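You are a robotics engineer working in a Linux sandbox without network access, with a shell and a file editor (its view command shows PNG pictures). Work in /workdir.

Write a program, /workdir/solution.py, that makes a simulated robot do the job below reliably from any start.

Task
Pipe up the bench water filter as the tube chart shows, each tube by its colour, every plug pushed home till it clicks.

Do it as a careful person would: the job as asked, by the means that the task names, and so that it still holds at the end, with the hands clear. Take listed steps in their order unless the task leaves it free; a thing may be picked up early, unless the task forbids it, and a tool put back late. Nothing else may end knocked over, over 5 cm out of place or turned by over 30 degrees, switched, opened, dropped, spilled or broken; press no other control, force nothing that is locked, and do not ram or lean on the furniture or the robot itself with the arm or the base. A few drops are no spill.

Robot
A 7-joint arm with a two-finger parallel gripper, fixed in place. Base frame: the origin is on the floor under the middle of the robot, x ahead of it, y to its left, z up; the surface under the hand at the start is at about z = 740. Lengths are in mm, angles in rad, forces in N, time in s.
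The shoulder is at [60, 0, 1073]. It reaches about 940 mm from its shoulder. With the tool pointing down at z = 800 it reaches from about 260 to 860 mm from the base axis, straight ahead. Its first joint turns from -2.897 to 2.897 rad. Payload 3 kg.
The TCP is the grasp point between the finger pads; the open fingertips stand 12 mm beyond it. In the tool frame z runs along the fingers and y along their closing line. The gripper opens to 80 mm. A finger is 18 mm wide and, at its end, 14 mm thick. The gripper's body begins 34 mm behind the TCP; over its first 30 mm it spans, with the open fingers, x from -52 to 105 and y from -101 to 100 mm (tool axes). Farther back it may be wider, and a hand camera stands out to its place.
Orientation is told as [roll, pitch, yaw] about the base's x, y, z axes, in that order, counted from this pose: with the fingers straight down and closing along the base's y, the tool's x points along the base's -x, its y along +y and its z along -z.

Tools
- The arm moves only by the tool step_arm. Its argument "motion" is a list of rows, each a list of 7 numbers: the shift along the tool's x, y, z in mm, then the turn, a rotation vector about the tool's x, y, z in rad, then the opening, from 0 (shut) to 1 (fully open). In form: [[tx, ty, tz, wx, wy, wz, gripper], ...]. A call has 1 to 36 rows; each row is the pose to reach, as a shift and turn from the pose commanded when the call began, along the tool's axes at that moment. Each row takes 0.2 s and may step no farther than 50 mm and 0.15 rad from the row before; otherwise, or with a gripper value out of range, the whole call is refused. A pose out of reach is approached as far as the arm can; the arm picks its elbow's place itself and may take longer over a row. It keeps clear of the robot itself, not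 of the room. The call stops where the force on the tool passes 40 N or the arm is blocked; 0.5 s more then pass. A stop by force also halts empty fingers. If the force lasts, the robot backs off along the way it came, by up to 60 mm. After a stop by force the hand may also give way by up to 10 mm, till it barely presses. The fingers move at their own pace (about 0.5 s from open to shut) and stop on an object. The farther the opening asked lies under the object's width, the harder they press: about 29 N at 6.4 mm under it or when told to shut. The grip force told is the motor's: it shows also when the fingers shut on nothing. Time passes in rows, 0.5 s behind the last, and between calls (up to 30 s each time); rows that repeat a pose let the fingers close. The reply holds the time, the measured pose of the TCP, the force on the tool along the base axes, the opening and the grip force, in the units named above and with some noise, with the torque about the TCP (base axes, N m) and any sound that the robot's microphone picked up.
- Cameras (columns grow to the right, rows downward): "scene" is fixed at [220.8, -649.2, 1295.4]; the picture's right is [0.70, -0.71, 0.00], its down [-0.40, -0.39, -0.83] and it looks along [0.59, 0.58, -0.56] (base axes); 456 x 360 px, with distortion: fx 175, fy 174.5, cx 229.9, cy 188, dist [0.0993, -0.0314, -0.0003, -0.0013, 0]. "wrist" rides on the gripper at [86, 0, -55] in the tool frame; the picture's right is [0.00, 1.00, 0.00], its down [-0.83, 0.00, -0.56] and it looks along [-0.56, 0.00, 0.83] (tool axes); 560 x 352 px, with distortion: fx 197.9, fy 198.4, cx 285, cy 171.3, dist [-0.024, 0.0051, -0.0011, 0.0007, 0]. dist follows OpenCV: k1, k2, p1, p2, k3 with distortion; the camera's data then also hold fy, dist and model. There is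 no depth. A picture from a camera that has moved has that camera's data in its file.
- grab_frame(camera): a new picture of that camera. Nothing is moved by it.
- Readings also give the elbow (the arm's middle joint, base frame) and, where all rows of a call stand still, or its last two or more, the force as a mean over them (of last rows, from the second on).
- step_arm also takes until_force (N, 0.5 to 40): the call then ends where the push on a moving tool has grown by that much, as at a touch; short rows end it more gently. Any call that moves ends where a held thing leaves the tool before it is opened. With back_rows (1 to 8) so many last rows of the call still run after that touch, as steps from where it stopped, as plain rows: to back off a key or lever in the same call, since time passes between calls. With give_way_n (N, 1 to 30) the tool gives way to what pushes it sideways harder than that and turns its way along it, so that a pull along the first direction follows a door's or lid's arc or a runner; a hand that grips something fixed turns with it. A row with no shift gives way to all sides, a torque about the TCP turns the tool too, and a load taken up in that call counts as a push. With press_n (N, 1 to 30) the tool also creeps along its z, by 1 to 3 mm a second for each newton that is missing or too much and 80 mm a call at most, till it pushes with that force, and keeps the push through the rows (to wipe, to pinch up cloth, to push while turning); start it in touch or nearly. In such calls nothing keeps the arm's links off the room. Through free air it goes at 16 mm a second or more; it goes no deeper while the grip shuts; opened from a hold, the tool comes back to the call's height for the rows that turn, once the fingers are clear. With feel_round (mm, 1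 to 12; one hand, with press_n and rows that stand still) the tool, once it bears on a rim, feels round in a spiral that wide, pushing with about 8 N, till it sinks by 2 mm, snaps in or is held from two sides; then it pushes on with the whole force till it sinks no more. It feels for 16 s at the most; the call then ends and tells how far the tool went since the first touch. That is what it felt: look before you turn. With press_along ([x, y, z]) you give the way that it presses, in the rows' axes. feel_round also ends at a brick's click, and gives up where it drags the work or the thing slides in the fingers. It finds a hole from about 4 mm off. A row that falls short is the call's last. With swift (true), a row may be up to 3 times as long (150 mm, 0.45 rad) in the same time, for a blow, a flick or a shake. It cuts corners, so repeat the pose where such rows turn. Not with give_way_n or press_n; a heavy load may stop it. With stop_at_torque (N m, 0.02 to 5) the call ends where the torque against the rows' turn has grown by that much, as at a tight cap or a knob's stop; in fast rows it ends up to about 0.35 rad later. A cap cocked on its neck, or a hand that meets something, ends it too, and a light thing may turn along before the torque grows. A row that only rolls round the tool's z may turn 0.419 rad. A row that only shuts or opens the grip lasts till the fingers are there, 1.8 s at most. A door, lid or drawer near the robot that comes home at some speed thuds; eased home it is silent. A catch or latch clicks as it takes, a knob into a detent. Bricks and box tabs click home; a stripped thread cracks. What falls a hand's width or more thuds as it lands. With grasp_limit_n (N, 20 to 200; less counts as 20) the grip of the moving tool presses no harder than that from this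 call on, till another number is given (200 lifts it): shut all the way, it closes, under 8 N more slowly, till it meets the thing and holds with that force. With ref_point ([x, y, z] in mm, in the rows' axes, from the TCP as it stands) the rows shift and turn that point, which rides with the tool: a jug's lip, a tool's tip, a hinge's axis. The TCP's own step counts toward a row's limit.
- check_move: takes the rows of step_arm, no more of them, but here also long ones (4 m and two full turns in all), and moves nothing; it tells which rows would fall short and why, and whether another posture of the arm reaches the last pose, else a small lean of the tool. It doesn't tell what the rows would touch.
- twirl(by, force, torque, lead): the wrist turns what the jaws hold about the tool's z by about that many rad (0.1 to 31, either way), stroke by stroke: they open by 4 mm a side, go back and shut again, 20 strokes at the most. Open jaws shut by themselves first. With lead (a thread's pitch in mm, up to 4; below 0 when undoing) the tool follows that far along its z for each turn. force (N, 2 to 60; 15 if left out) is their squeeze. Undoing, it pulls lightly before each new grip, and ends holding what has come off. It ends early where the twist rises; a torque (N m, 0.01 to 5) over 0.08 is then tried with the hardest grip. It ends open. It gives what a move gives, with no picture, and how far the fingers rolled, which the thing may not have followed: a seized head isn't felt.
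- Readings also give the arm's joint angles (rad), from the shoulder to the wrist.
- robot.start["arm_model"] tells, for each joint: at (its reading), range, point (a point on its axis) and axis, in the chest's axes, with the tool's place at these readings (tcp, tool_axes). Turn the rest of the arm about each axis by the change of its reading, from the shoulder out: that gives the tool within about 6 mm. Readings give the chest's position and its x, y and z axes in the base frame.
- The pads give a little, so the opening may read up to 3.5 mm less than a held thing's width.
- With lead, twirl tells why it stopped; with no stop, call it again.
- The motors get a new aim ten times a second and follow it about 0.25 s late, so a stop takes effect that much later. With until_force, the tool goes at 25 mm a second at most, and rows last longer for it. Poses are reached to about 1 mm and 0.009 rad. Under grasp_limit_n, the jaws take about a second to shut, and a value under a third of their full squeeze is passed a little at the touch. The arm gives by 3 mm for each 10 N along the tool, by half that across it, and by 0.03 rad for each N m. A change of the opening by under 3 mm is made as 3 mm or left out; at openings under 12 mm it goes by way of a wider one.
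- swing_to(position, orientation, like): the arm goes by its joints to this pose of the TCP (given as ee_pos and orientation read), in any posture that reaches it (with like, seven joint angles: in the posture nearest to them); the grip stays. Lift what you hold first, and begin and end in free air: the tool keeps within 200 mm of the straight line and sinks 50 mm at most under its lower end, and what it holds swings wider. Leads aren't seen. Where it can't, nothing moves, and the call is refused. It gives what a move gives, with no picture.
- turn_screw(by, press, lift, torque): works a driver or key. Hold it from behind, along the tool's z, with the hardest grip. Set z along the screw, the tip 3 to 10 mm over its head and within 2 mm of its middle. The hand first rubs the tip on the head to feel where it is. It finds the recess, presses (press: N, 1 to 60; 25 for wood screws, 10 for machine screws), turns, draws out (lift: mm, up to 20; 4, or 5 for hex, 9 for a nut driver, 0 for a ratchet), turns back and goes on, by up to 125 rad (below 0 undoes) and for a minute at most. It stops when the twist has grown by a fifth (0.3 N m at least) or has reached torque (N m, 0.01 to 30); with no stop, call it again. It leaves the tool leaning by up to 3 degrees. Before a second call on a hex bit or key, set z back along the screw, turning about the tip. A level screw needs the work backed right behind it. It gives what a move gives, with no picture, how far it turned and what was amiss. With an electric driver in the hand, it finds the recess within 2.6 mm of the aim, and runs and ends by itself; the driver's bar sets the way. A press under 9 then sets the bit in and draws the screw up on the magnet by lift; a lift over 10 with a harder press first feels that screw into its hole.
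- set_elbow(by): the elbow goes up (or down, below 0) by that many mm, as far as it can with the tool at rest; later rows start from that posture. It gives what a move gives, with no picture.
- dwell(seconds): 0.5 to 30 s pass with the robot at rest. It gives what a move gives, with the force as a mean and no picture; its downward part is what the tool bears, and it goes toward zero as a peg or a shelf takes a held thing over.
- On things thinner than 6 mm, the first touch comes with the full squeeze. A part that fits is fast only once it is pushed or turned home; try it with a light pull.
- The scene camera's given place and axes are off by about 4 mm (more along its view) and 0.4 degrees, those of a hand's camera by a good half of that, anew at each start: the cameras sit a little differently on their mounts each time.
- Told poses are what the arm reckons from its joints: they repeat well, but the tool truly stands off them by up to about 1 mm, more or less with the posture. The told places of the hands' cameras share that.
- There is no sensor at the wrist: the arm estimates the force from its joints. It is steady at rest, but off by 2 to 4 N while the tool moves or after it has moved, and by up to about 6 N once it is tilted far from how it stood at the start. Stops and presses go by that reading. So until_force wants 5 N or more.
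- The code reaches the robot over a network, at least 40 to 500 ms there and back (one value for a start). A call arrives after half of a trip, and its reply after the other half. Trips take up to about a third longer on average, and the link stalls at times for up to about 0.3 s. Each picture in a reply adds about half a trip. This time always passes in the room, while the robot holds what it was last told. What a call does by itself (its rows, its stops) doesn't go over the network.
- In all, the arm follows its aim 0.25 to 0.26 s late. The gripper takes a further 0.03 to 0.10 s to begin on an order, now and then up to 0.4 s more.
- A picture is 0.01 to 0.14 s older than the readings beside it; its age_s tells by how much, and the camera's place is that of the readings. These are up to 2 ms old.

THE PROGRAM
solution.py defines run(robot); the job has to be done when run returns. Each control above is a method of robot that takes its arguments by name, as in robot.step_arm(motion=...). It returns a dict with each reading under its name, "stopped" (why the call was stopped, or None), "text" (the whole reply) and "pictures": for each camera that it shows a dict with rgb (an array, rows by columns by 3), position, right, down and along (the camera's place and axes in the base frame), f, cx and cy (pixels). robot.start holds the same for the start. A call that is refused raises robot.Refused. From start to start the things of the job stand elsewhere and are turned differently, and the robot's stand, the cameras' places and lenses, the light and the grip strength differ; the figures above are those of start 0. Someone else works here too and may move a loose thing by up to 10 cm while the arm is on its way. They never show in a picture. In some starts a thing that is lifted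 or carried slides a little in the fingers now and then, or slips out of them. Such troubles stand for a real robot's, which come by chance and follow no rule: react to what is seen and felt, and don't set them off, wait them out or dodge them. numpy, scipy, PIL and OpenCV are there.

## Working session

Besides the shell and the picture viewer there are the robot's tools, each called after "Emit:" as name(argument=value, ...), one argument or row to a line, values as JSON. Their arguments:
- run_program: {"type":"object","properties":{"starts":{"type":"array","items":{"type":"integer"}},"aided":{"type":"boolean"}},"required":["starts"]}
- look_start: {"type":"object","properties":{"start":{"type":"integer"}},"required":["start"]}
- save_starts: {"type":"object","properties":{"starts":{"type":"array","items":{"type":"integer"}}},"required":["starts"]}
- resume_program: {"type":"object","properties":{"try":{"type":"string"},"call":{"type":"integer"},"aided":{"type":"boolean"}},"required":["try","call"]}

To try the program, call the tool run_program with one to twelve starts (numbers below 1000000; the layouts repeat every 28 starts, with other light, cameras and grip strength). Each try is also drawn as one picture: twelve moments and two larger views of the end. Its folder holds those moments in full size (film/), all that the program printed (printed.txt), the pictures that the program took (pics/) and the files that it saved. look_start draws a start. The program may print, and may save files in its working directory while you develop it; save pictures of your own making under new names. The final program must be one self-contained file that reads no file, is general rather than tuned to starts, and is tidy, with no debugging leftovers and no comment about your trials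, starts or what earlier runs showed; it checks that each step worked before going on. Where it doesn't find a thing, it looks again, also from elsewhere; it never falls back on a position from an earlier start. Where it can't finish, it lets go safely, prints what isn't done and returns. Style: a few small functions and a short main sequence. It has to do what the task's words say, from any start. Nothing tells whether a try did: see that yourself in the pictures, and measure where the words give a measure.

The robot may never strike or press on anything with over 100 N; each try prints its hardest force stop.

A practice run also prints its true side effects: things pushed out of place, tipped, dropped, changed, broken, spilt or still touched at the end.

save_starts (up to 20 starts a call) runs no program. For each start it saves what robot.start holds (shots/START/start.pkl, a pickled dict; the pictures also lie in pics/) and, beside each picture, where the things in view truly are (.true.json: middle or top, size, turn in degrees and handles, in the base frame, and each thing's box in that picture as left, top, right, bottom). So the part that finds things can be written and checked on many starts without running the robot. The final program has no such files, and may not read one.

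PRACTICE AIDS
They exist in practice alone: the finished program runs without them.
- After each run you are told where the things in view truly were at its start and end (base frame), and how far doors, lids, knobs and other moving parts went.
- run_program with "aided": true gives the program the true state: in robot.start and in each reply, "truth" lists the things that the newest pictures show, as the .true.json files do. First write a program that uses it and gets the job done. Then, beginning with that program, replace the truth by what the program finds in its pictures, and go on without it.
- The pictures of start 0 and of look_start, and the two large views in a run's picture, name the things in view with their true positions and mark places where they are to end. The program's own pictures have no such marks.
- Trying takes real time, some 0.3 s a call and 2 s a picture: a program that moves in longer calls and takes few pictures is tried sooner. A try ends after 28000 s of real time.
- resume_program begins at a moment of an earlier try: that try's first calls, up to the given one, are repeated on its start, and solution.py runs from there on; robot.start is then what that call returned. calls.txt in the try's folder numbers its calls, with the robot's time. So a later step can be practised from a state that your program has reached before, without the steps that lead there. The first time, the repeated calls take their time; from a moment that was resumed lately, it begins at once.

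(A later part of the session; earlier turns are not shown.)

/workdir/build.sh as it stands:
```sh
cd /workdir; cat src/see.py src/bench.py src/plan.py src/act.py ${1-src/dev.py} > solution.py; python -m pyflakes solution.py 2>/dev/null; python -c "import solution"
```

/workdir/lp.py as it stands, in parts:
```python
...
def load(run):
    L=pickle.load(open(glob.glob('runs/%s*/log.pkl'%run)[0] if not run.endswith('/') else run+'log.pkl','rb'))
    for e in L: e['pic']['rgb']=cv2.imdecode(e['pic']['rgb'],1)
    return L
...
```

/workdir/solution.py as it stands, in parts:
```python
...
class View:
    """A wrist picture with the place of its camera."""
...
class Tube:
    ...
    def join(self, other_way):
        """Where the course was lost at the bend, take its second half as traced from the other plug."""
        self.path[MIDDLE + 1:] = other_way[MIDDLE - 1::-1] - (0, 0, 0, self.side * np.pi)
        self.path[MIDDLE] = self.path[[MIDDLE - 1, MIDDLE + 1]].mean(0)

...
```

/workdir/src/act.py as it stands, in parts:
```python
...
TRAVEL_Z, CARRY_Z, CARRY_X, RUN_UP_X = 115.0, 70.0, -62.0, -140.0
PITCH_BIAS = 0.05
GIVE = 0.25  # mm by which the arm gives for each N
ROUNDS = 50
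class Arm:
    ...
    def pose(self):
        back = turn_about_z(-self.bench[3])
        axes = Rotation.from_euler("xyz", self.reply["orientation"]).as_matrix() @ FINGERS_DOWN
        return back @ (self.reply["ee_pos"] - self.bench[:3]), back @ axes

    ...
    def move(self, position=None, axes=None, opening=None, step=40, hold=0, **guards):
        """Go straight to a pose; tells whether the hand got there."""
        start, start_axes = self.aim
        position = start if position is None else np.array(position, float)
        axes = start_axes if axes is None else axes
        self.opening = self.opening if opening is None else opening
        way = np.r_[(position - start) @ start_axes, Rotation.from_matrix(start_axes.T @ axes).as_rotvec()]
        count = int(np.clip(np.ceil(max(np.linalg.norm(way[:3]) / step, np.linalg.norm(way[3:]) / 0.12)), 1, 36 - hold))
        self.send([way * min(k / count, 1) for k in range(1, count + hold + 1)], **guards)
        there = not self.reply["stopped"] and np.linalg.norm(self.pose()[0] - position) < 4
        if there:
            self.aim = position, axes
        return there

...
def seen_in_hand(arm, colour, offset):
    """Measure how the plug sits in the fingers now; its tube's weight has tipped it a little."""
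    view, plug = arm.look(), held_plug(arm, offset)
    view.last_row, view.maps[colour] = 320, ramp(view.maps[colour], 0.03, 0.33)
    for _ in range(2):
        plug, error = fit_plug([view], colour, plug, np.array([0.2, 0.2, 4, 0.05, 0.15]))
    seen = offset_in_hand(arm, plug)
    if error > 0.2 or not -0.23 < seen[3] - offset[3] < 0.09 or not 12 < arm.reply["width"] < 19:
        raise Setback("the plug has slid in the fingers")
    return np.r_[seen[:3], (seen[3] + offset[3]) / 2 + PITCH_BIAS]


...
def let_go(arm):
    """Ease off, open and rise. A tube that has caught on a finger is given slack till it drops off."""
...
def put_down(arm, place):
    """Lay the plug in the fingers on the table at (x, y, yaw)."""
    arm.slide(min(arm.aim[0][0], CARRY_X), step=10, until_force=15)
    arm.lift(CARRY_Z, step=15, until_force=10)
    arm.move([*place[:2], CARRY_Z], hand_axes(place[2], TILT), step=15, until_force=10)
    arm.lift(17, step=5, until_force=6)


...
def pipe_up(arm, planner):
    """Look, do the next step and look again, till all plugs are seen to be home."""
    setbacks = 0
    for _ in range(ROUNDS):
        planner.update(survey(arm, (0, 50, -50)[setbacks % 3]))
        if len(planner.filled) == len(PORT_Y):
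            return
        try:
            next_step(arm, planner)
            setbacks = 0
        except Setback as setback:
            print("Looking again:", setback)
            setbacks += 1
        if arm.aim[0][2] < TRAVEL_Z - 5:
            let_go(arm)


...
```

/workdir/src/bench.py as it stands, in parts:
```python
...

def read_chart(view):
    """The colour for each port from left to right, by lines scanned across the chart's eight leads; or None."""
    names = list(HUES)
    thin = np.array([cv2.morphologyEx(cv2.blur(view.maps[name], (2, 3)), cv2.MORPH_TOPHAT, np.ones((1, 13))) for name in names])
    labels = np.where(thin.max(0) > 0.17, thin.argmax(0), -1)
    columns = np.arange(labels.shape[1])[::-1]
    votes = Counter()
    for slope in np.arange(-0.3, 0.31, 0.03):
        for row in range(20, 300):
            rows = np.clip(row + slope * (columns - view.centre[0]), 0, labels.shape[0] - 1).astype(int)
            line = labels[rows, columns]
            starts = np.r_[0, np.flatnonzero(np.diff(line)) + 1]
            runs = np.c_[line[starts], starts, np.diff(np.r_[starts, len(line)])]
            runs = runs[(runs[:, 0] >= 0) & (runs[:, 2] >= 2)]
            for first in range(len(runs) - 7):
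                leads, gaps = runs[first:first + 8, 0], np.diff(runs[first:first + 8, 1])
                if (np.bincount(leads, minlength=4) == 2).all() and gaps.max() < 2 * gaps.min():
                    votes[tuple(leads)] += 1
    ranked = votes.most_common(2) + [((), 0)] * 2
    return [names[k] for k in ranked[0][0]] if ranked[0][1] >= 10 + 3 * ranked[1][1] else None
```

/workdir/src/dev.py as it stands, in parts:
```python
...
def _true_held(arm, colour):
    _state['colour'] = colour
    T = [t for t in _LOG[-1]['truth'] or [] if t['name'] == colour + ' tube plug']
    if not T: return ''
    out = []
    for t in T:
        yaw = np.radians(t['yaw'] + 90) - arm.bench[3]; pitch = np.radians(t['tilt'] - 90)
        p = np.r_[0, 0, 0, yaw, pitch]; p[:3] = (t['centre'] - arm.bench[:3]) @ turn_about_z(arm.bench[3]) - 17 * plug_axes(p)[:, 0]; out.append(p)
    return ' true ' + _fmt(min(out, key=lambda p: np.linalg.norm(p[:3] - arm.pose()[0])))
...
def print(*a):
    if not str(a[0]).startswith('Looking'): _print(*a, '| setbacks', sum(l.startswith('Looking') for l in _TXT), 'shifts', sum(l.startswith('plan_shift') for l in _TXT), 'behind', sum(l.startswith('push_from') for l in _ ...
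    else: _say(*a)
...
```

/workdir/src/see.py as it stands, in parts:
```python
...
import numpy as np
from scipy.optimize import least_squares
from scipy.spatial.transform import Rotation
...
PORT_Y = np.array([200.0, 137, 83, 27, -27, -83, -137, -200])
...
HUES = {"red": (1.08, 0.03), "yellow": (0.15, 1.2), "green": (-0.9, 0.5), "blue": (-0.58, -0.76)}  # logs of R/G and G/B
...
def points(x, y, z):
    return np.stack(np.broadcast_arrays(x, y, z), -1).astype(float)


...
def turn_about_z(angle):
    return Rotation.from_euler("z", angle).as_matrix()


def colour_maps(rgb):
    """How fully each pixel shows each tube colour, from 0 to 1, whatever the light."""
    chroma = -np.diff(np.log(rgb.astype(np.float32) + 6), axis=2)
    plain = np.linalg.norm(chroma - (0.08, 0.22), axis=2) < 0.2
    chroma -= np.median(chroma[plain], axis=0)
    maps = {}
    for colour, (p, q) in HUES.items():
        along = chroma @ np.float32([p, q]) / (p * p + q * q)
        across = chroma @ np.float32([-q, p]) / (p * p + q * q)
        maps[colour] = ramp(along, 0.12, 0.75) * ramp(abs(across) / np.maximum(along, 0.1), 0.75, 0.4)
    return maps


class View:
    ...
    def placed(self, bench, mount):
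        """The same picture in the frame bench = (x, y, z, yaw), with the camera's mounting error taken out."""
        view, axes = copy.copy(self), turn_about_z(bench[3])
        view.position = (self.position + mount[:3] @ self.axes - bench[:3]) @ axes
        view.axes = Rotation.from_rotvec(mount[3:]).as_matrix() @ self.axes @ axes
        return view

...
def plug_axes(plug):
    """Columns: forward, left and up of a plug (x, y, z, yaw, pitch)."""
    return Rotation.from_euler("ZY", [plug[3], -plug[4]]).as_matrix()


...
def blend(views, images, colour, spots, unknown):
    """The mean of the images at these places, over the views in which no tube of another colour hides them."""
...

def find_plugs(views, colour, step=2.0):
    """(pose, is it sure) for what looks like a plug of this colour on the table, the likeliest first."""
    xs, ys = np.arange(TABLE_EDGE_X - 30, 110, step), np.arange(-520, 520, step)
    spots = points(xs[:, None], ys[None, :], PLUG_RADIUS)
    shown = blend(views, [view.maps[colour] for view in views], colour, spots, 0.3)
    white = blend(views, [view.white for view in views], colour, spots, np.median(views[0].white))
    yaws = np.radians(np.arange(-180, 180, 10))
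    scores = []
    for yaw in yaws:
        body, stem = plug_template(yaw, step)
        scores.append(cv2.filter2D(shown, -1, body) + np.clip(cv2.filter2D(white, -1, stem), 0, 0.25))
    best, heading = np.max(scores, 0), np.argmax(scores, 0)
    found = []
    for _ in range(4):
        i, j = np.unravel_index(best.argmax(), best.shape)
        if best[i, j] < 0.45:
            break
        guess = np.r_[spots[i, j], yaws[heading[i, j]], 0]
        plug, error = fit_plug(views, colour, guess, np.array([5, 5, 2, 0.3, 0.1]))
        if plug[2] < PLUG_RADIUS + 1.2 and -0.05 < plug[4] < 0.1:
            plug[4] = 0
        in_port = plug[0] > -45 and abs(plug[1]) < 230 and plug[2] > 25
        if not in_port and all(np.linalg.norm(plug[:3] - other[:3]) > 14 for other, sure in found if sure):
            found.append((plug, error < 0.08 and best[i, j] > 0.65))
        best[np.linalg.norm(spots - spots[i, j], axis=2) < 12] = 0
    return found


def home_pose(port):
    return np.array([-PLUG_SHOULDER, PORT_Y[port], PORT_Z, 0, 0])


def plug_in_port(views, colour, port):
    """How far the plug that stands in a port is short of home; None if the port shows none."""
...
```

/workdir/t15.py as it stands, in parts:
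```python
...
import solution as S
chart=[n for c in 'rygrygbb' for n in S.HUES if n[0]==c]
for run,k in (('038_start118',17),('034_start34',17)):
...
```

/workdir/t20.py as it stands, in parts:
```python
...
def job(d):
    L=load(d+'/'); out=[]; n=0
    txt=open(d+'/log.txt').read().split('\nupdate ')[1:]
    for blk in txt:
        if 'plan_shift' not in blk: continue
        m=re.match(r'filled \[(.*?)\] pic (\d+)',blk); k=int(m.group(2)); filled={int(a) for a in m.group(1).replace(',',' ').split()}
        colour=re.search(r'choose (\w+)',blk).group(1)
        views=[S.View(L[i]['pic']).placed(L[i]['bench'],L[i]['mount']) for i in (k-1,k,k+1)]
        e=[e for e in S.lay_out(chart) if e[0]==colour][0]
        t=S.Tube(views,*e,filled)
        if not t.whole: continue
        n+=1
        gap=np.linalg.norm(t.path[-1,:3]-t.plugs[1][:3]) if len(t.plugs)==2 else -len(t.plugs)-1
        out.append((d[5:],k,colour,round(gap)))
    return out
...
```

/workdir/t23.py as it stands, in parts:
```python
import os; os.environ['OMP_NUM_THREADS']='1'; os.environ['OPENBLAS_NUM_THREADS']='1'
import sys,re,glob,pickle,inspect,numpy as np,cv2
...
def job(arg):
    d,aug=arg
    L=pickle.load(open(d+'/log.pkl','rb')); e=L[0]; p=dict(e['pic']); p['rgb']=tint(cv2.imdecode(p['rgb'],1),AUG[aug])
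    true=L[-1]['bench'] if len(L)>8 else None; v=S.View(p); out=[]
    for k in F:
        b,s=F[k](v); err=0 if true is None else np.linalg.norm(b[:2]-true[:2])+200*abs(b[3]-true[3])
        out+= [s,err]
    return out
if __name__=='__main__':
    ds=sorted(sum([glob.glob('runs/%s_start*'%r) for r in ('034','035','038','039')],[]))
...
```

View /workdir/tmp/m.png

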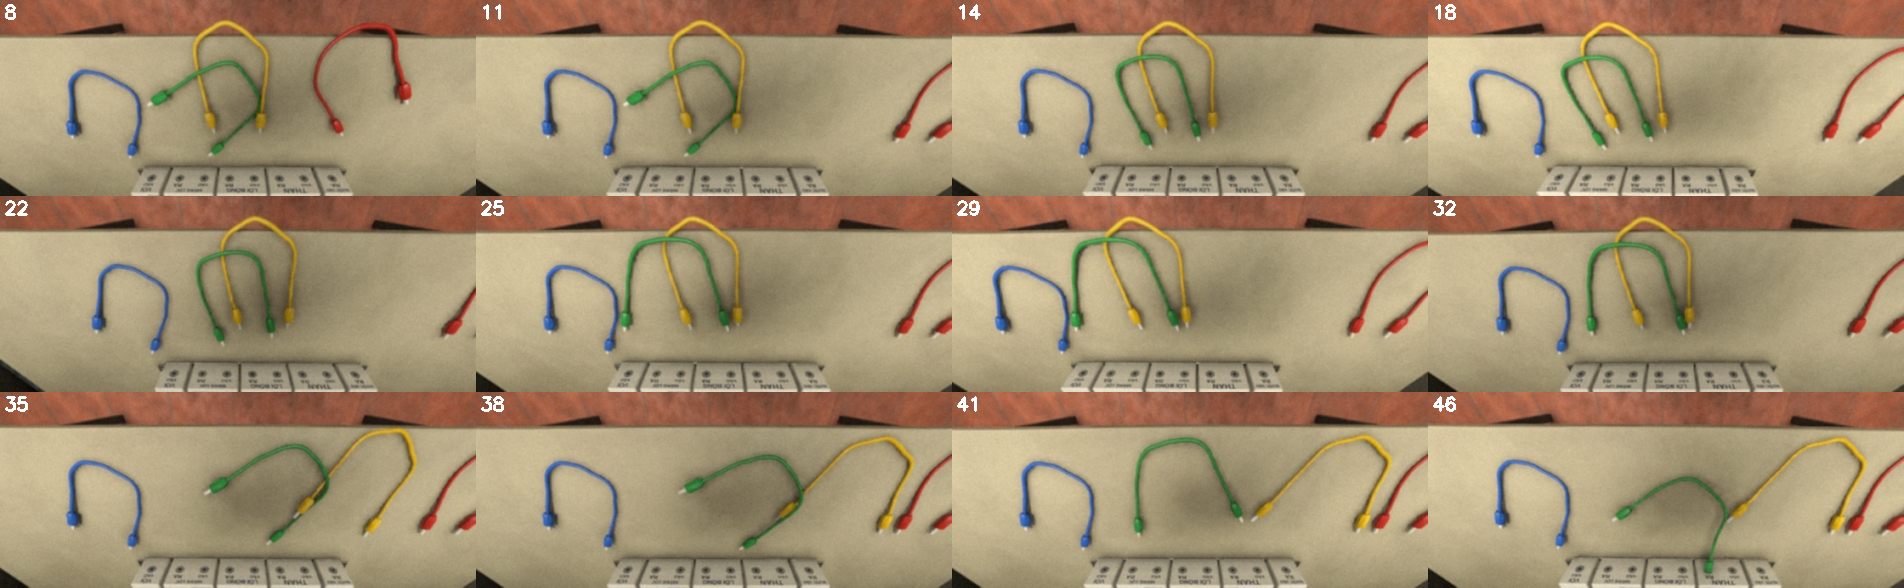

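```bash
cd /workdir && cat > t25.py <<'E'
import glob,re,numpy as np
E=[];short=[]
for f in sorted(glob.glob('runs/03[4-9]_start*/log.txt')+glob.glob('runs/04*_start*/log.txt')):
    for l in open(f):
        m=re.search(r't\d+ to \[(.*?)\] at \[(.*?)\] F \[(.*?)\]',l)
        if not m or 'stopped' in l: continue
        to,at,F=[np.array(g.split(),float) for g in m.groups()]; e=np.linalg.norm(to-at)
        if 'short by' in l: short.append(e)
        else: E.append((e,f[5:18],l[:130].strip(),np.linalg.norm(F)))
e=np.array([x[0] for x in E]); print(len(e),np.percentile(e,[50,90,99,99.9]).round(1),(e>4).sum(),(e>5).sum(),(e>6).sum()); print('short',np.sort(short).round(1))
for x in sorted(E)[::-1][:10]: print(round(x[0],1),x[1],x[2])
E
python t25.py; grep -B9 -A7 "SETBACK in push_home" runs/045_start1016/log.txt | cut -c1-200
```

```text
6291 [1.3 2.6 3.7 4.5] 27 3 1
short [ 16.5  17.3  24.3  25.9  26.8  27.2  48.4  49.   49.6  52.   52.6  55.3
  59.2  64.  126.4 208.8 262.3 281.1 345.1]
6.9 045_start1016 #92 t186 to [-128.2  -87.9   23.8] at [-127.3  -87.3   30.6] F [ 1.6 -2.7 18.9] w 0.0 32.3     NOT [ 0.8  0.4 -0.3  2.5 -1.4  0.
5.2 045_start1019 #223 t478 to [ -18.3 -138.5   50.8] at [ -14.5 -136.7   53.8] F [ 0.1 -1.6 -1.2] w 30.1 0.0     NOT [ 0.5  0.6 -0.2  2.   0.7  0
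5.0 035_start108/ #99 t186 to [-15.1 -82.4  47.2] at [-12.6 -83.9  51.3] F [ 1.6  0.2 -0.9] w 30.3 0.0     NOT [ 0.6  0.7 -0.   1.8  0.2  0.3 -0.4
5.0 045_start1027 #247 t552 to [ -14.2 -199.9   49.3] at [ -11.  -200.    53.1] F [ 0.1  0.3 -0.4] w 30.2 0.0     NOT [ 0.2  0.7  0.1  1.9  0.1  0
4.7 045_start1088 #299 t607 to [ -16.2 -198.5   49. ] at [ -13.7 -200.5   52.5] F [-0.1  0.1  0.9] w 30.2 0.0     NOT [ 0.1  0.8  0.3  1.7 -0.2  0
4.7 035_start110/ #151 t359 to [-22.5 137.8  46.1] at [-19.7 136.2  49.5] F [-1.8 -1.8 -0.1] w 26.3 0.1     NOT [ 1.4  0.7 -0.3  2.   0.5  0.3 -0.
4.5 035_start100/ #60 t148 to [-130. -250.  260.] at [-127.2 -252.1  257.2] F [ 0.3 -0.4  2.8] w 30.4 0.1     NOT [ 0.2  0.4 -0.1  1.6 -0.   1.2 -
4.5 035_start107/ #41 t72 to [-130. -250.  260.] at [-133.  -251.8  257.2] F [-1.8 -0.8  0.7] w 30.2 0.1     NOT [ 0.5  0.3 -0.4  1.8  0.1  1.1 -0
4.4 038_start115/ #209 t407 to [-16.1 199.   47.3] at [-13.9 200.1  51. ] F [-0.8  0.1  1.8] w 30.3 0.1     NOT [ 1.3  0.8 -0.3  1.8  0.5  0.3 -0.
4.4 035_start107/ #204 t418 to [-15.1 197.4 115. ] at [-15.4 200.5 118.1] F [ 1.8  0.5 -1.1] w 30.4 0.1 {'until_force': 8}    NOT [ 1.3  0.5 -0.4
fit_plug    ([-68.06 137.21  62.12   0.02  -0.01], 0.085)
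seen_in_hand [-68.06 137.44  62.12   0.01   0.05]
  #201 t399 to [-41.  137.   47.3] at [-41.7 137.4  46.3] F [-0.6 -0.4 -0.1] w 15.2 42.3 {'until_force': 10}    
  #202 t401 to [-24.  137.   47.3] at [-31.9 136.7  45.2] F [-3.3 -0.8 -1.4] w 15.2 41.8 {'until_force': 8} stopped in row 8: touch   
  #203 t408 feel press to [-31.9 136.7  45.2] at [-28.6 137.4  44.3] F [-5.  -1.1  1.3] w 15.2 42.2 stopped in row 4: it sank and bears again, or is held from two sides; the commanded pose is now the 
  #204 t412  press to [-28.6 137.4  44.3] at [-26.5 137.3  44.7] F [-25.4  -1.6   3.6] w 15.2 41.8  
  #205 t416  press to [-20.2 137.3  44.7] at [-26.5 137.2  44.8] F [-28.9  -1.2   6. ] w 15.2 41.8  
  #206 t420  press to [-19.2 137.2  44.8] at [-26.2 137.1  45. ] F [-27.2  -0.6   2.1] w 15.2 42.4  
  #207 t421  press to [-19.4 137.1  45. ] at [-26.2 137.1  45. ] F [-3.9  1.8 -4.4] w 15.2 41.3  
SETBACK in push_home the plug did not go in
  #208 t422 to [-62.  137.1  45. ] at [-28.5 137.   44.2] F [-8.8  0.4 -2.2] w 15.2 41.8 {'until_force': 15} stopped in row 2: touch   
  #209 t423 to [-26.3 137.   70. ] at [-28.5 137.   46. ] F [-5.5 -0.7  1.1] w 15.2 42.0 {'until_force': 10} stopped in row 1: touch   
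  #210 t428 to [-134.   132.8   70. ] at [-132.6  132.4   68.2] F [ 0.7  0.6 -0.3] w 15.2 42.0 {'until_force': 10}    
  #211 t432 to [-134.   132.8   17. ] at [-131.8  133.    17.1] F [-1.1  0.7 -0.1] w 15.2 41.5 {'until_force': 6} stopped in row 11: the force on the tool changed by as much as was asked; t   
Looking again: the plug did not go in
  #213 t437 to [-132.8  133.   115. ] at [-133.2  132.7  114.7] F [-0.1  0.4 -1.3] w 30.1 0.0 {'until_force': 8}    
  #215 pic 43
```

```bash
cd /workdir && python - <<'E'
def sub(path, old, new):
    s=open(path).read(); assert s.count(old)==1,(path,old,s.count(old)); open(path,'w').write(s.replace(old,new))
sub('src/act.py','np.linalg.norm(self.pose()[0] - position) < 4','np.linalg.norm(self.pose()[0] - position) < 6')
sub('src/act.py','CARRY_X), step=10, until_force=15)','CARRY_X), step=5, until_force=25)')
E
sh build.sh; for f in runs/03[4-9]_start*/log.txt runs/045*/log.txt; do grep -m1 -o "^update filled \[\] pic [0-9]*" $f; done | sort | uniq -c
cat > t26.py <<'E'
import os; os.environ['OMP_NUM_THREADS']='1'; os.environ['OPENBLAS_NUM_THREADS']='1'
import sys,re,glob,pickle,numpy as np,cv2
cv2.setNumThreads(1)
import solution as S
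from multiprocessing import Pool
P=S._print
src=open('src/bench.py').read(); src=src[src.index('def read_chart'):]; src=src[:src.rindex('    return [names')]+'    return "".join(names[k][0] for k in ranked[0][0]), ranked[0][1], ranked[1][1]\n'
g=dict(vars(S)); exec(src,g); F=g['read_chart']
AUG={'none':((1,1,1),0),'warm':((1.06,1,0.93),0),'cold':((0.93,1,1.1),0),'bright':((1.2,1.2,1.2),0),'dark':((0.8,0.8,0.8),0),'blur':((1,1,1),0.6)}
def job(arg):
    d,aug=arg; L=pickle.load(open(d+'/log.pkl','rb')); p=dict(L[6]['pic']); gain,s=AUG[aug]
    im=cv2.imdecode(p['rgb'],1)*np.array(gain,float)
    if s: im=cv2.GaussianBlur(im,(0,0),s)
    p['rgb']=np.clip(im,0,255).astype(np.uint8)
    return (d[9:],)+F(S.View(p))
if __name__=='__main__':
    ds=sorted(glob.glob('runs/045_start*')+glob.glob('runs/039_start1[3-9]*'))
    for aug in AUG:
        R=Pool(2).map(job,[(d,aug) for d in ds],1)
        P(aug,'wrong',[r for r in R if r[1]!='rygrygbb'],'weakest',sorted(R,key=lambda r:r[2]-3*r[3])[:2],flush=True)
E
time python t26.py
```

```text
     56 update filled [] pic 8
      3 update filled [] pic 9
none wrong [] weakest [('start147', 'rygrygbb', 8, 0), ('start1088', 'rygrygbb', 9, 0)]
warm wrong [('start147', '', 0, 0)] weakest [('start147', '', 0, 0), ('start1005', 'rygrygbb', 11, 0)]
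cold wrong [] weakest [('start1016', 'rygrygbb', 1, 0), ('start1005', 'rygrygbb', 9, 0)]
bright wrong [('start1011', '', 0, 0)] weakest [('start1011', '', 0, 0), ('start1005', 'rygrygbb', 8, 0)]
dark wrong [] weakest [('start1088', 'rygrygbb', 9, 0), ('start124', 'rygrygbb', 10, 0)]
blur wrong [] weakest [('start1088', 'rygrygbb', 7, 0), ('start147', 'rygrygbb', 9, 0)]
real	0m14.680s
user	0m27.297s
sys	0m1.106s
```

```bash
cd /workdir && cat > t27.py <<'E'
import pickle,cv2,numpy as np
import solution as S
T=[]
for d in ('039_start147','045_start1088','045_start1011','045_start1016'):
    L=pickle.load(open('runs/%s/log.pkl'%d,'rb')); p=dict(L[6]['pic']); p['rgb']=cv2.imdecode(p['rgb'],1); v=S.View(p)
    thin=np.array([cv2.morphologyEx(cv2.blur(v.maps[n],(2,3)),cv2.MORPH_TOPHAT,np.ones((1,13))) for n in S.HUES])
    lab=np.where(thin.max(0)>0.17,thin.argmax(0),-1)
    col=np.uint8([(0,0,255),(0,255,255),(0,200,0),(255,0,0),(0,0,0)])[lab]
    T.append(np.vstack([cv2.resize(a[70:270,130:440],None,fx=1.5,fy=1.5,interpolation=cv2.INTER_NEAREST) for a in (p['rgb'][:,:,::-1],col)]))
cv2.imwrite('tmp/m.png',np.hstack(T))
E
python t27.py
```

```text
(no output)
```

View /workdir/tmp/m.png

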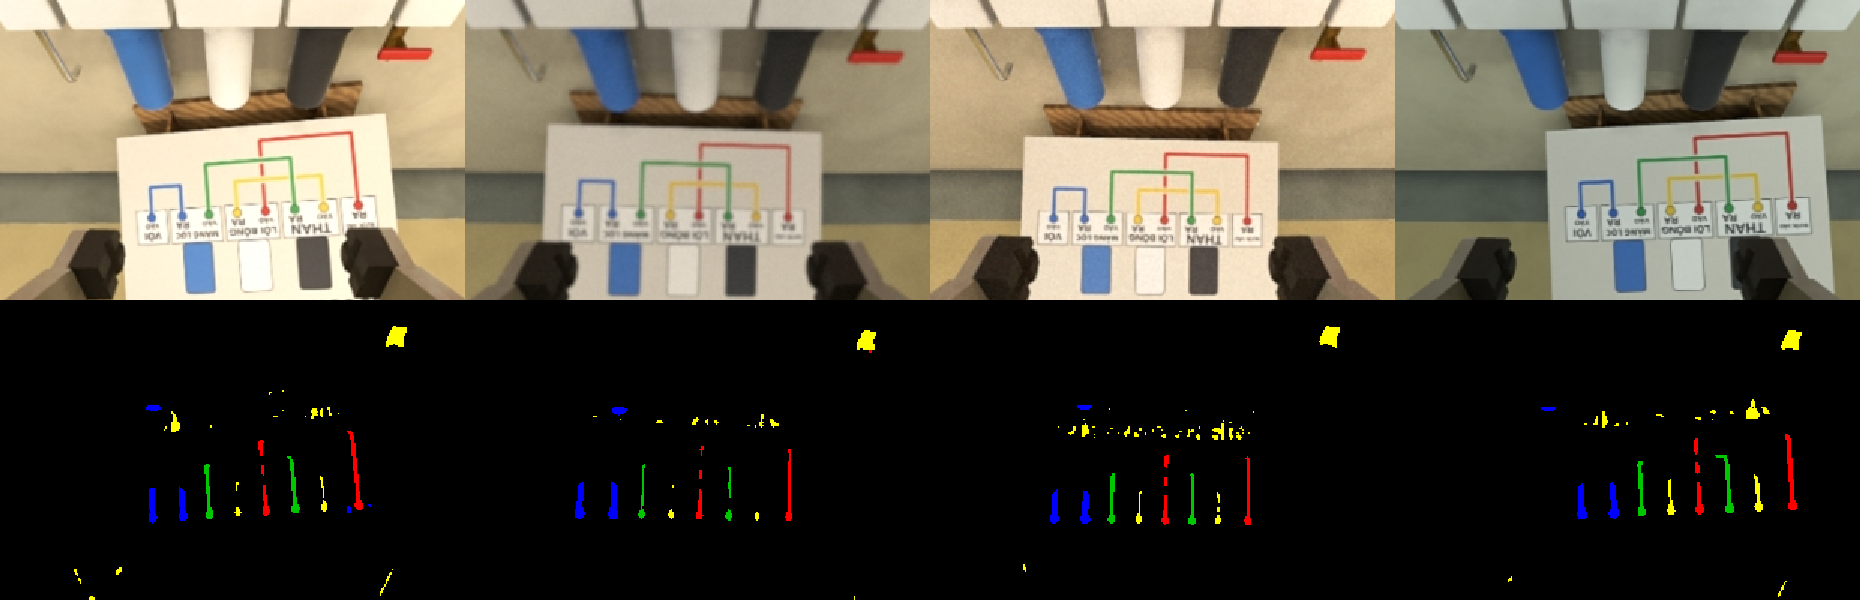

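```bash
cd /workdir && python - <<'E'
def sub(path, old, new):
    s=open(path).read(); assert s.count(old)==1,(path,old,s.count(old)); open(path,'w').write(s.replace(old,new))
sub('src/see.py','from scipy.optimize','from scipy.ndimage import median_filter\nfrom scipy.optimize')
sub('src/see.py','''def colour_maps(rgb):''','''def chroma_of(rgb):
    return -np.diff(np.log(rgb.astype(np.float32) + 6), axis=2)


def colour_maps(rgb):''')
sub('src/see.py','''    chroma = -np.diff(np.log(rgb.astype(np.float32) + 6), axis=2)
    plain''','''    chroma = chroma_of(rgb)
    plain''')
s=open('src/bench.py').read(); a=s.index('    names = list(HUES)'); b=s.index('    columns = np.arange(labels')
open('src/bench.py','w').write(s[:a]+'''    names, hues, chroma = list(HUES), np.array(list(HUES.values())), cv2.blur(chroma_of(view.rgb), (2, 3))
    against_paper = (chroma - median_filter(chroma, (1, 17, 1))) @ hues.T / np.linalg.norm(hues, axis=1)
    labels = np.where(against_paper.max(2) > 0.15, against_paper.argmax(2), -1)
'''+s[b:])
E
sh build.sh; time python t26.py; for t in 0.11 0.2; do sed "s/> 0.15, against/> $t, against/" src/bench.py > tmp/b.py; sed "s#src/bench.py#tmp/b.py#" t26.py > t28.py; echo thr $t; python t28.py | cut -c1-150; done
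```

```text
none wrong [] weakest [('start124', 'rygrygbb', 117, 0), ('start1011', 'rygrygbb', 120, 0)]
warm wrong [] weakest [('start124', 'rygrygbb', 117, 0), ('start1011', 'rygrygbb', 120, 0)]
cold wrong [] weakest [('start124', 'rygrygbb', 117, 0), ('start1011', 'rygrygbb', 120, 0)]
bright wrong [] weakest [('start147', 'rygrygbb', 51, 0), ('start1005', 'rygrygbb', 98, 0)]
dark wrong [] weakest [('start124', 'rygrygbb', 117, 0), ('start1011', 'rygrygbb', 120, 0)]
blur wrong [] weakest [('start124', 'rygrygbb', 116, 0), ('start1005', 'rygrygbb', 119, 0)]
thr 0.11
none wrong [] weakest [('start124', 'rygrygbb', 133, 0), ('start1005', 'rygrygbb', 136, 0)]
warm wrong [] weakest [('start124', 'rygrygbb', 133, 0), ('start1005', 'rygrygbb', 136, 0)]
cold wrong [] weakest [('start124', 'rygrygbb', 133, 0), ('start1005', 'rygrygbb', 136, 0)]
bright wrong [] weakest [('start1011', 'rygrygbb', 84, 0), ('start1019', 'rygrygbb', 85, 0)]
dark wrong [] weakest [('start124', 'rygrygbb', 133, 0), ('start1005', 'rygrygbb', 136, 0)]
blur wrong [] weakest [('start124', 'rygrygbb', 133, 0), ('start1005', 'rygrygbb', 136, 0)]
thr 0.2
none wrong [] weakest [('start124', 'rygrygbb', 44, 0), ('start175', 'rygrygbb', 49, 0)]
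warm wrong [] weakest [('start175', 'rygrygbb', 50, 0), ('start124', 'rygrygbb', 59, 0)]
cold wrong [] weakest [('start175', 'rygrygbb', 42, 0), ('start124', 'rygrygbb', 42, 0)]
bright wrong [] weakest [('start1005', 'rygrygbb', 12, 0), ('start147', 'rygrygbb', 26, 0)]
dark wrong [] weakest [('start124', 'rygrygbb', 44, 0), ('start175', 'rygrygbb', 49, 0)]
blur wrong [] weakest [('start1005', 'rygrygbb', 29, 0), ('start175', 'rygrygbb', 31, 0)]
real	0m21.119s
user	0m40.101s
sys	0m1.049s
```

```bash
cd /workdir && sed -i 's/> 0.15, against/> 0.13, against/' src/bench.py && sh build.sh && cat > t29.py <<'E'
import os; os.environ['OMP_NUM_THREADS']='1'; os.environ['OPENBLAS_NUM_THREADS']='1'
import sys,re,glob,pickle,numpy as np,cv2
cv2.setNumThreads(1)
import solution as S
from multiprocessing import Pool
P=S._print
src=open('src/see.py').read(); src=src[src.index('def find_plugs'):src.index('def home_pose')]
src=src.replace('found.append((plug, error < 0.08 and best[i, j] > 0.65))','found.append((plug, error < 0.08 and best[i, j] > 0.65)); Q.append((error,best[i,j]))')
Q=[]; g=dict(vars(S)); g['Q']=Q; exec(src,g); F=g['find_plugs']
chart=[n for c in 'rygrygbb' for n in S.HUES if n[0]==c]
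AUG={'none':((1,1,1),0),'warm':((1.05,1,0.94),0),'bright':((1.15,1.15,1.15),0),'blur':((1,1,1),0.6)}
def job(arg):
    d,aug=arg; L=pickle.load(open(d+'/log.pkl','rb')); gain,s=AUG[aug]
    def views(k):
        out=[]
        for e in L[k-1:k+2]:
            p=dict(e['pic']); im=cv2.imdecode(p['rgb'],1)*np.array(gain,float)
            if s: im=cv2.GaussianBlur(im,(0,0),s)
            p['rgb']=np.clip(im,0,255).astype(np.uint8); out.append(S.View(p).placed(e['bench'],e['mount']))
        return out
    txt=open(d+'/log.txt').read(); V=views(len(L)-2)
    shown=[S.blend(V,[v.maps[c] for v in V],c,S.points(np.arange(-30,-14),S.PORT_Y[k],S.PORT_Z),0.5).mean() for k,c in enumerate(chart)]
    gaps=[S.plug_in_port(V,c,k) or 0 for k,c in enumerate(chart)]
    res={}
    for c in S.HUES:
        k=[int(re.match(r'filled \[.*?\] pic (\d+)',b).group(1)) for b in txt.split('\nupdate ')[1:] if re.search(r'choose %s\(\['%c,b)][0]
        Q.clear(); F(views(k),c); q=sorted(Q)[:2]; res[c]=(max(x[0] for x in q),min(x[1] for x in q))
    return d[9:],min(shown),max(gaps),res
if __name__=='__main__':
    ds=sorted(glob.glob('runs/045_start*')+glob.glob('runs/039_start1[3-9]*'))
    for aug in AUG:
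        R=Pool(2).map(job,[(d,aug) for d in ds],1)
        P(aug,'port shown min %.2f gap max %.1f'%(min(r[1] for r in R),max(r[2] for r in R)),' '.join('%s err %s best %s'%(c,np.sort([r[3][c][0] for r in R])[[10,-2,-1]].round(3).tolist(),np.sort([r[3][c][1] for r in R])[[0,1,10]].astype(float).round(2).tolist()) for c in S.HUES),flush=True)
    pick,hand=[],[]
    for f in glob.glob('runs/03[4-9]_start*/log.txt')+glob.glob('runs/045*/log.txt'):
        L=open(f).read().split('\n')
        for i,l in enumerate(L):
            if l.startswith('fit_plug'):
                e=float(l.rsplit(',',1)[1][:-1])
                if 'seen_in_hand' in L[i+1]: hand.append(e)
                elif not L[i+1].startswith('fit_plug'): pick.append(e)
    P('pick',np.percentile(pick,[50,90,99,100]).round(3).tolist(),'hand',np.percentile(hand,[50,90,99,100]).round(3).tolist())
E
time python t29.py
```

```text
none port shown min 0.87 gap max 1.6 red err [0.021, 0.025, 0.031] best [0.99, 1.0, 1.04] yellow err [0.031, 0.065, 0.071] best [0.91, 0.96, 1.02] green err [0.027, 0.032, 0.037] best [1.0, 1.03, 1.09] blue err [0.017, 0.021, 0.028] best [1.02, 1.03, 1.05]
warm port shown min 0.87 gap max 1.6 red err [0.021, 0.027, 0.033] best [1.0, 1.0, 1.04] yellow err [0.031, 0.067, 0.078] best [0.91, 0.96, 1.02] green err [0.026, 0.03, 0.036] best [1.0, 1.03, 1.09] blue err [0.018, 0.028, 0.033] best [1.03, 1.03, 1.06]
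bright port shown min 0.86 gap max 1.5 red err [0.022, 0.033, 0.039] best [1.0, 1.0, 1.04] yellow err [0.032, 0.069, 0.091] best [0.92, 0.95, 1.01] green err [0.027, 0.031, 0.036] best [1.0, 1.03, 1.1] blue err [0.017, 0.027, 0.028] best [1.02, 1.03, 1.05]
blur port shown min 0.89 gap max 1.7 red err [0.019, 0.022, 0.024] best [0.99, 1.0, 1.04] yellow err [0.031, 0.055, 0.07] best [0.9, 0.95, 1.02] green err [0.024, 0.032, 0.037] best [1.0, 1.0, 1.08] blue err [0.015, 0.019, 0.026] best [1.01, 1.02, 1.05]
pick [0.023, 0.04, 0.054, 0.062] hand [0.082, 0.117, 0.161, 0.172]
real	1m42.547s
user	3m16.533s
sys	0m4.002s
```

```bash
cd /workdir && cat > t30.py <<'E'
exec(open('t29.py').read().split("if __name__")[0])
if __name__=='__main__':
    ds=sorted(glob.glob('runs/045_start*')+glob.glob('runs/039_start1[3-9]*'))
    R=Pool(2).map(job,[(d,'none') for d in ds],1)
    P([(r[0],round(r[3]['yellow'][0],3)) for r in sorted(R,key=lambda r:-r[3]['yellow'][0])[:5]])
    H=[];B=[]
    for f in glob.glob('runs/03[4-9]_start*/log.txt')+glob.glob('runs/045*/log.txt'):
        L=open(f).read().split('\n'); c=None
        for i,l in enumerate(L):
            if l.startswith('choose'): c=l[7]
            if l.startswith('fit_plug') and 'seen_in_hand' in L[i+1]: (B if 'SETBACK' in L[i+1] else H).append((float(l.rsplit(',',1)[1][:-1]),c,f[9:-8]))
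    P(sorted(H)[::-1][:12]); P('refused',B)
E
python t30.py
```

```text
[('start147', np.float64(0.071)), ('start174', np.float64(0.065)), ('start1053', np.float64(0.05)), ('start1019', np.float64(0.047)), ('start1088', np.float64(0.043))]
[(0.172, 'y', 'start174'), (0.165, 'y', 'start34'), (0.164, 'y', 'start122'), (0.163, 'y', 'start1053'), (0.163, 'y', 'start1019'), (0.161, 'y', 'start34'), (0.159, 'y', 'start81'), (0.146, 'y', 'start175'), (0.145, 'y', 'start37'), (0.144, 'y', 'start100'), (0.141, 'y', 'start38'), (0.141, 'y', 'start115')]
refused [(0.049, 'r', 'start108'), (0.058, 'y', 'start28'), (0.042, 'b', 'start28'), (0.07, 'g', 'start32'), (0.092, 'y', 'start174')]
```

```bash
cd /workdir && cat > t31.py <<'E'
exec(open('t29.py').read().split("if __name__")[0])
def job2(d):
    L=pickle.load(open(d+'/log.pkl','rb')); out=[]
    for b in open(d+'/log.txt').read().split('\nupdate ')[1:]:
        m=re.match(r'filled \[(.*?)\] pic (\d+)',b); k=int(m.group(2)); filled={int(a) for a in m.group(1).replace(',',' ').split()}
        V=[]
        for e in L[k-1:k+2]:
            p=dict(e['pic']); p['rgb']=cv2.imdecode(p['rgb'],1); V.append(S.View(p).placed(e['bench'],e['mount']))
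        T=[t for e in L[k-1:k+2] for t in e['truth']]; bench=L[k]['bench']
        for c in {chart[i] for i in range(8) if i not in filled}:
            Q.clear(); r=F(V,c)
            tp=np.array([(np.array(t['centre'])-bench[:3])@S.turn_about_z(bench[3]) for t in T if t['name']==c+' tube plug']).reshape(-1,3)
            for (plug,_),(e,best) in zip(r,Q):
                miss=np.linalg.norm(tp-(plug[:3]+17*S.plug_axes(plug)[:,0]),axis=1).min() if len(tp) else 99
                out.append((float(e),float(best),float(miss),c,d[5:],k))
    return out
if __name__=='__main__':
    R=sum(Pool(2).map(job2,sorted(glob.glob('runs/034_start*')+glob.glob('runs/032_start25')),1),[])
    R=[r for r in R if r[1]>0.65]
    for a,b in ((0,.05),(.05,.065),(.065,.08),(.08,.1),(.1,.13),(.13,9)):
        m=np.array([r[2] for r in R if a<=r[0]<b]); P(a,b,len(m),'within 5mm',(m<5).sum(),'5-10',((m>=5)&(m<10)).sum(),'off',(m>=10).sum())
E
time python t31.py
```

```text
0 0.05 935 within 5mm 933 5-10 2 off 0
0.05 0.065 7 within 5mm 6 5-10 1 off 0
0.065 0.08 1 within 5mm 1 5-10 0 off 0
0.08 0.1 7 within 5mm 6 5-10 0 off 1
0.1 0.13 87 within 5mm 7 5-10 2 off 78
0.13 9 940 within 5mm 21 5-10 3 off 916
real	2m34.591s
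user	4m53.853s
sys	0m4.546s
```

```bash
cd /workdir && python - <<'E'
def sub(path, old, new):
    s=open(path).read(); assert s.count(old)==1,(path,old,s.count(old)); open(path,'w').write(s.replace(old,new))
sub('src/see.py','error < 0.08 and','error < 0.09 and')
sub('src/act.py','if error > 0.2 or not','if error > 0.26 or not')
sub('src/act.py','''        if arm.aim[0][2] < TRAVEL_Z - 5:
            let_go(arm)''','''        if arm.opening == 0 or arm.aim[0][2] < TRAVEL_Z - 5:
            let_go(arm)''')
sub('src/act.py','PITCH_BIAS = 0.05\n','PITCH_BIAS = 0.05  # allowance for the tube, which weighs a held plug\'s back down\n')
E
sh build.sh ""; wc -l solution.py; awk '{ if (length($0)>m) m=length($0) } END {print m}' solution.py; grep -n "open(\|pickle\|truth\|print(\|_say\|#" solution.py | cut -c1-160; sed -n 1,36p solution.py; tail -36 solution.py
```

```text
950 solution.py
140
19:# Seeing: the shapes of the filter, the plugs and the tubes, and how they are found in pictures.
26:PLUG_BODY = [(-7, 5.7), (0, 8.2), (23, 8.2)]  # (place along the plug, radius)
30:HUES = {"red": (1.08, 0.03), "yellow": (0.15, 1.2), "green": (-0.9, 0.5), "blue": (-0.58, -0.76)}  # logs of R/G and G/B
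31:HAND_ROW = 222  # the hand hides the wrist picture from this row down
322:# Planning: which tube comes next, where it is taken and where it is laid.
325:GRIP_OFFSET = np.array([6.0, 0.0, 7.0])  # from the back of a plug's body to the grasp point
326:LOWEST_GRIP_Z = 16.0  # keeps the tilted fingertips off the table
327:TILT = 0.26  # keeps the gripper's body off the filter
612:# Acting: the arm's moves and the steps of the job.
615:PITCH_BIAS = 0.05  # allowance for the tube, which weighs a held plug's back down
616:GIVE = 0.25  # mm by which the arm gives for each N
934:            print("Looking again:", setback)
946:        print("Nothing is piped up:", setback)
950:    print("Not home: " + ", ".join(missing) if missing else "All eight plugs have clicked home.")
"""Pipe up the bench water filter as its tube chart shows.

The wrist camera finds the filter and reads the chart. Then the robot looks at the table, does one step and looks
again: it either pushes a plug home till it clicks, or lays aside a tube that is in the way.

Lengths are in mm, angles in rad, forces in N. Places are given in the filter's frame: the origin is on the table under
the middle of the row of ports, x points into the ports, y to the left and z up.
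"""
import copy
from collections import Counter
from contextlib import suppress

import cv2
import numpy as np
from scipy.ndimage import median_filter
from scipy.optimize import least_squares
from scipy.spatial.transform import Rotation

# Seeing: the shapes of the filter, the plugs and the tubes, and how they are found in pictures.

UP = np.array([0.0, 0.0, 1.0])
TABLE_Z, TABLE_EDGE_X = 740.0, -260.0
PORT_Y = np.array([200.0, 137, 83, 27, -27, -83, -137, -200])
PORT_Z = 40.0
PLUG_RADIUS = 8.0
PLUG_BODY = [(-7, 5.7), (0, 8.2), (23, 8.2)]  # (place along the plug, radius)
PLUG_TUBE = [(-41, 3.2), (-7, 3.2)]
PLUG_SHOULDER, PLUG_TIP = 23.0, 39.0
TUBE_STEP, TUBE_STEPS, MIDDLE, TUBE_SPAN = 8.0, 38, 19, 125.0
HUES = {"red": (1.08, 0.03), "yellow": (0.15, 1.2), "green": (-0.9, 0.5), "blue": (-0.58, -0.76)}  # logs of R/G and G/B
HAND_ROW = 222  # the hand hides the wrist picture from this row down


def ramp(value, low, high):
    return np.clip((value - low) / (high - low), 0, 1)

        if plug is None:
            return shift(arm, planner, tube)
        connect(arm, planner, tube, plug)
    planner.filled.add(port)
    planner.moves.clear()
    planner.misses.clear()


def pipe_up(arm, planner):
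    """Look, do the next step and look again, till all plugs are seen to be home."""
    setbacks = 0
    for _ in range(ROUNDS):
        planner.update(survey(arm, (0, 50, -50)[setbacks % 3]))
        if len(planner.filled) == len(PORT_Y):
            return
        try:
            next_step(arm, planner)
            setbacks = 0
        except Setback as setback:
            print("Looking again:", setback)
            setbacks += 1
        if arm.opening == 0 or arm.aim[0][2] < TRAVEL_Z - 5:
            let_go(arm)


def run(robot):
    arm = Arm(robot)
    try:
        locate_filter(arm)
        planner = Planner(learn_chart(arm), arm.bench)
    except Setback as setback:
        print("Nothing is piped up:", setback)
        return
    pipe_up(arm, planner)
    missing = [f"{colour} (port {port + 1} from the left)" for port, colour in enumerate(planner.chart) if port not in planner.filled]
    print("Not home: " + ", ".join(missing) if missing else "All eight plugs have clicked home.")
```

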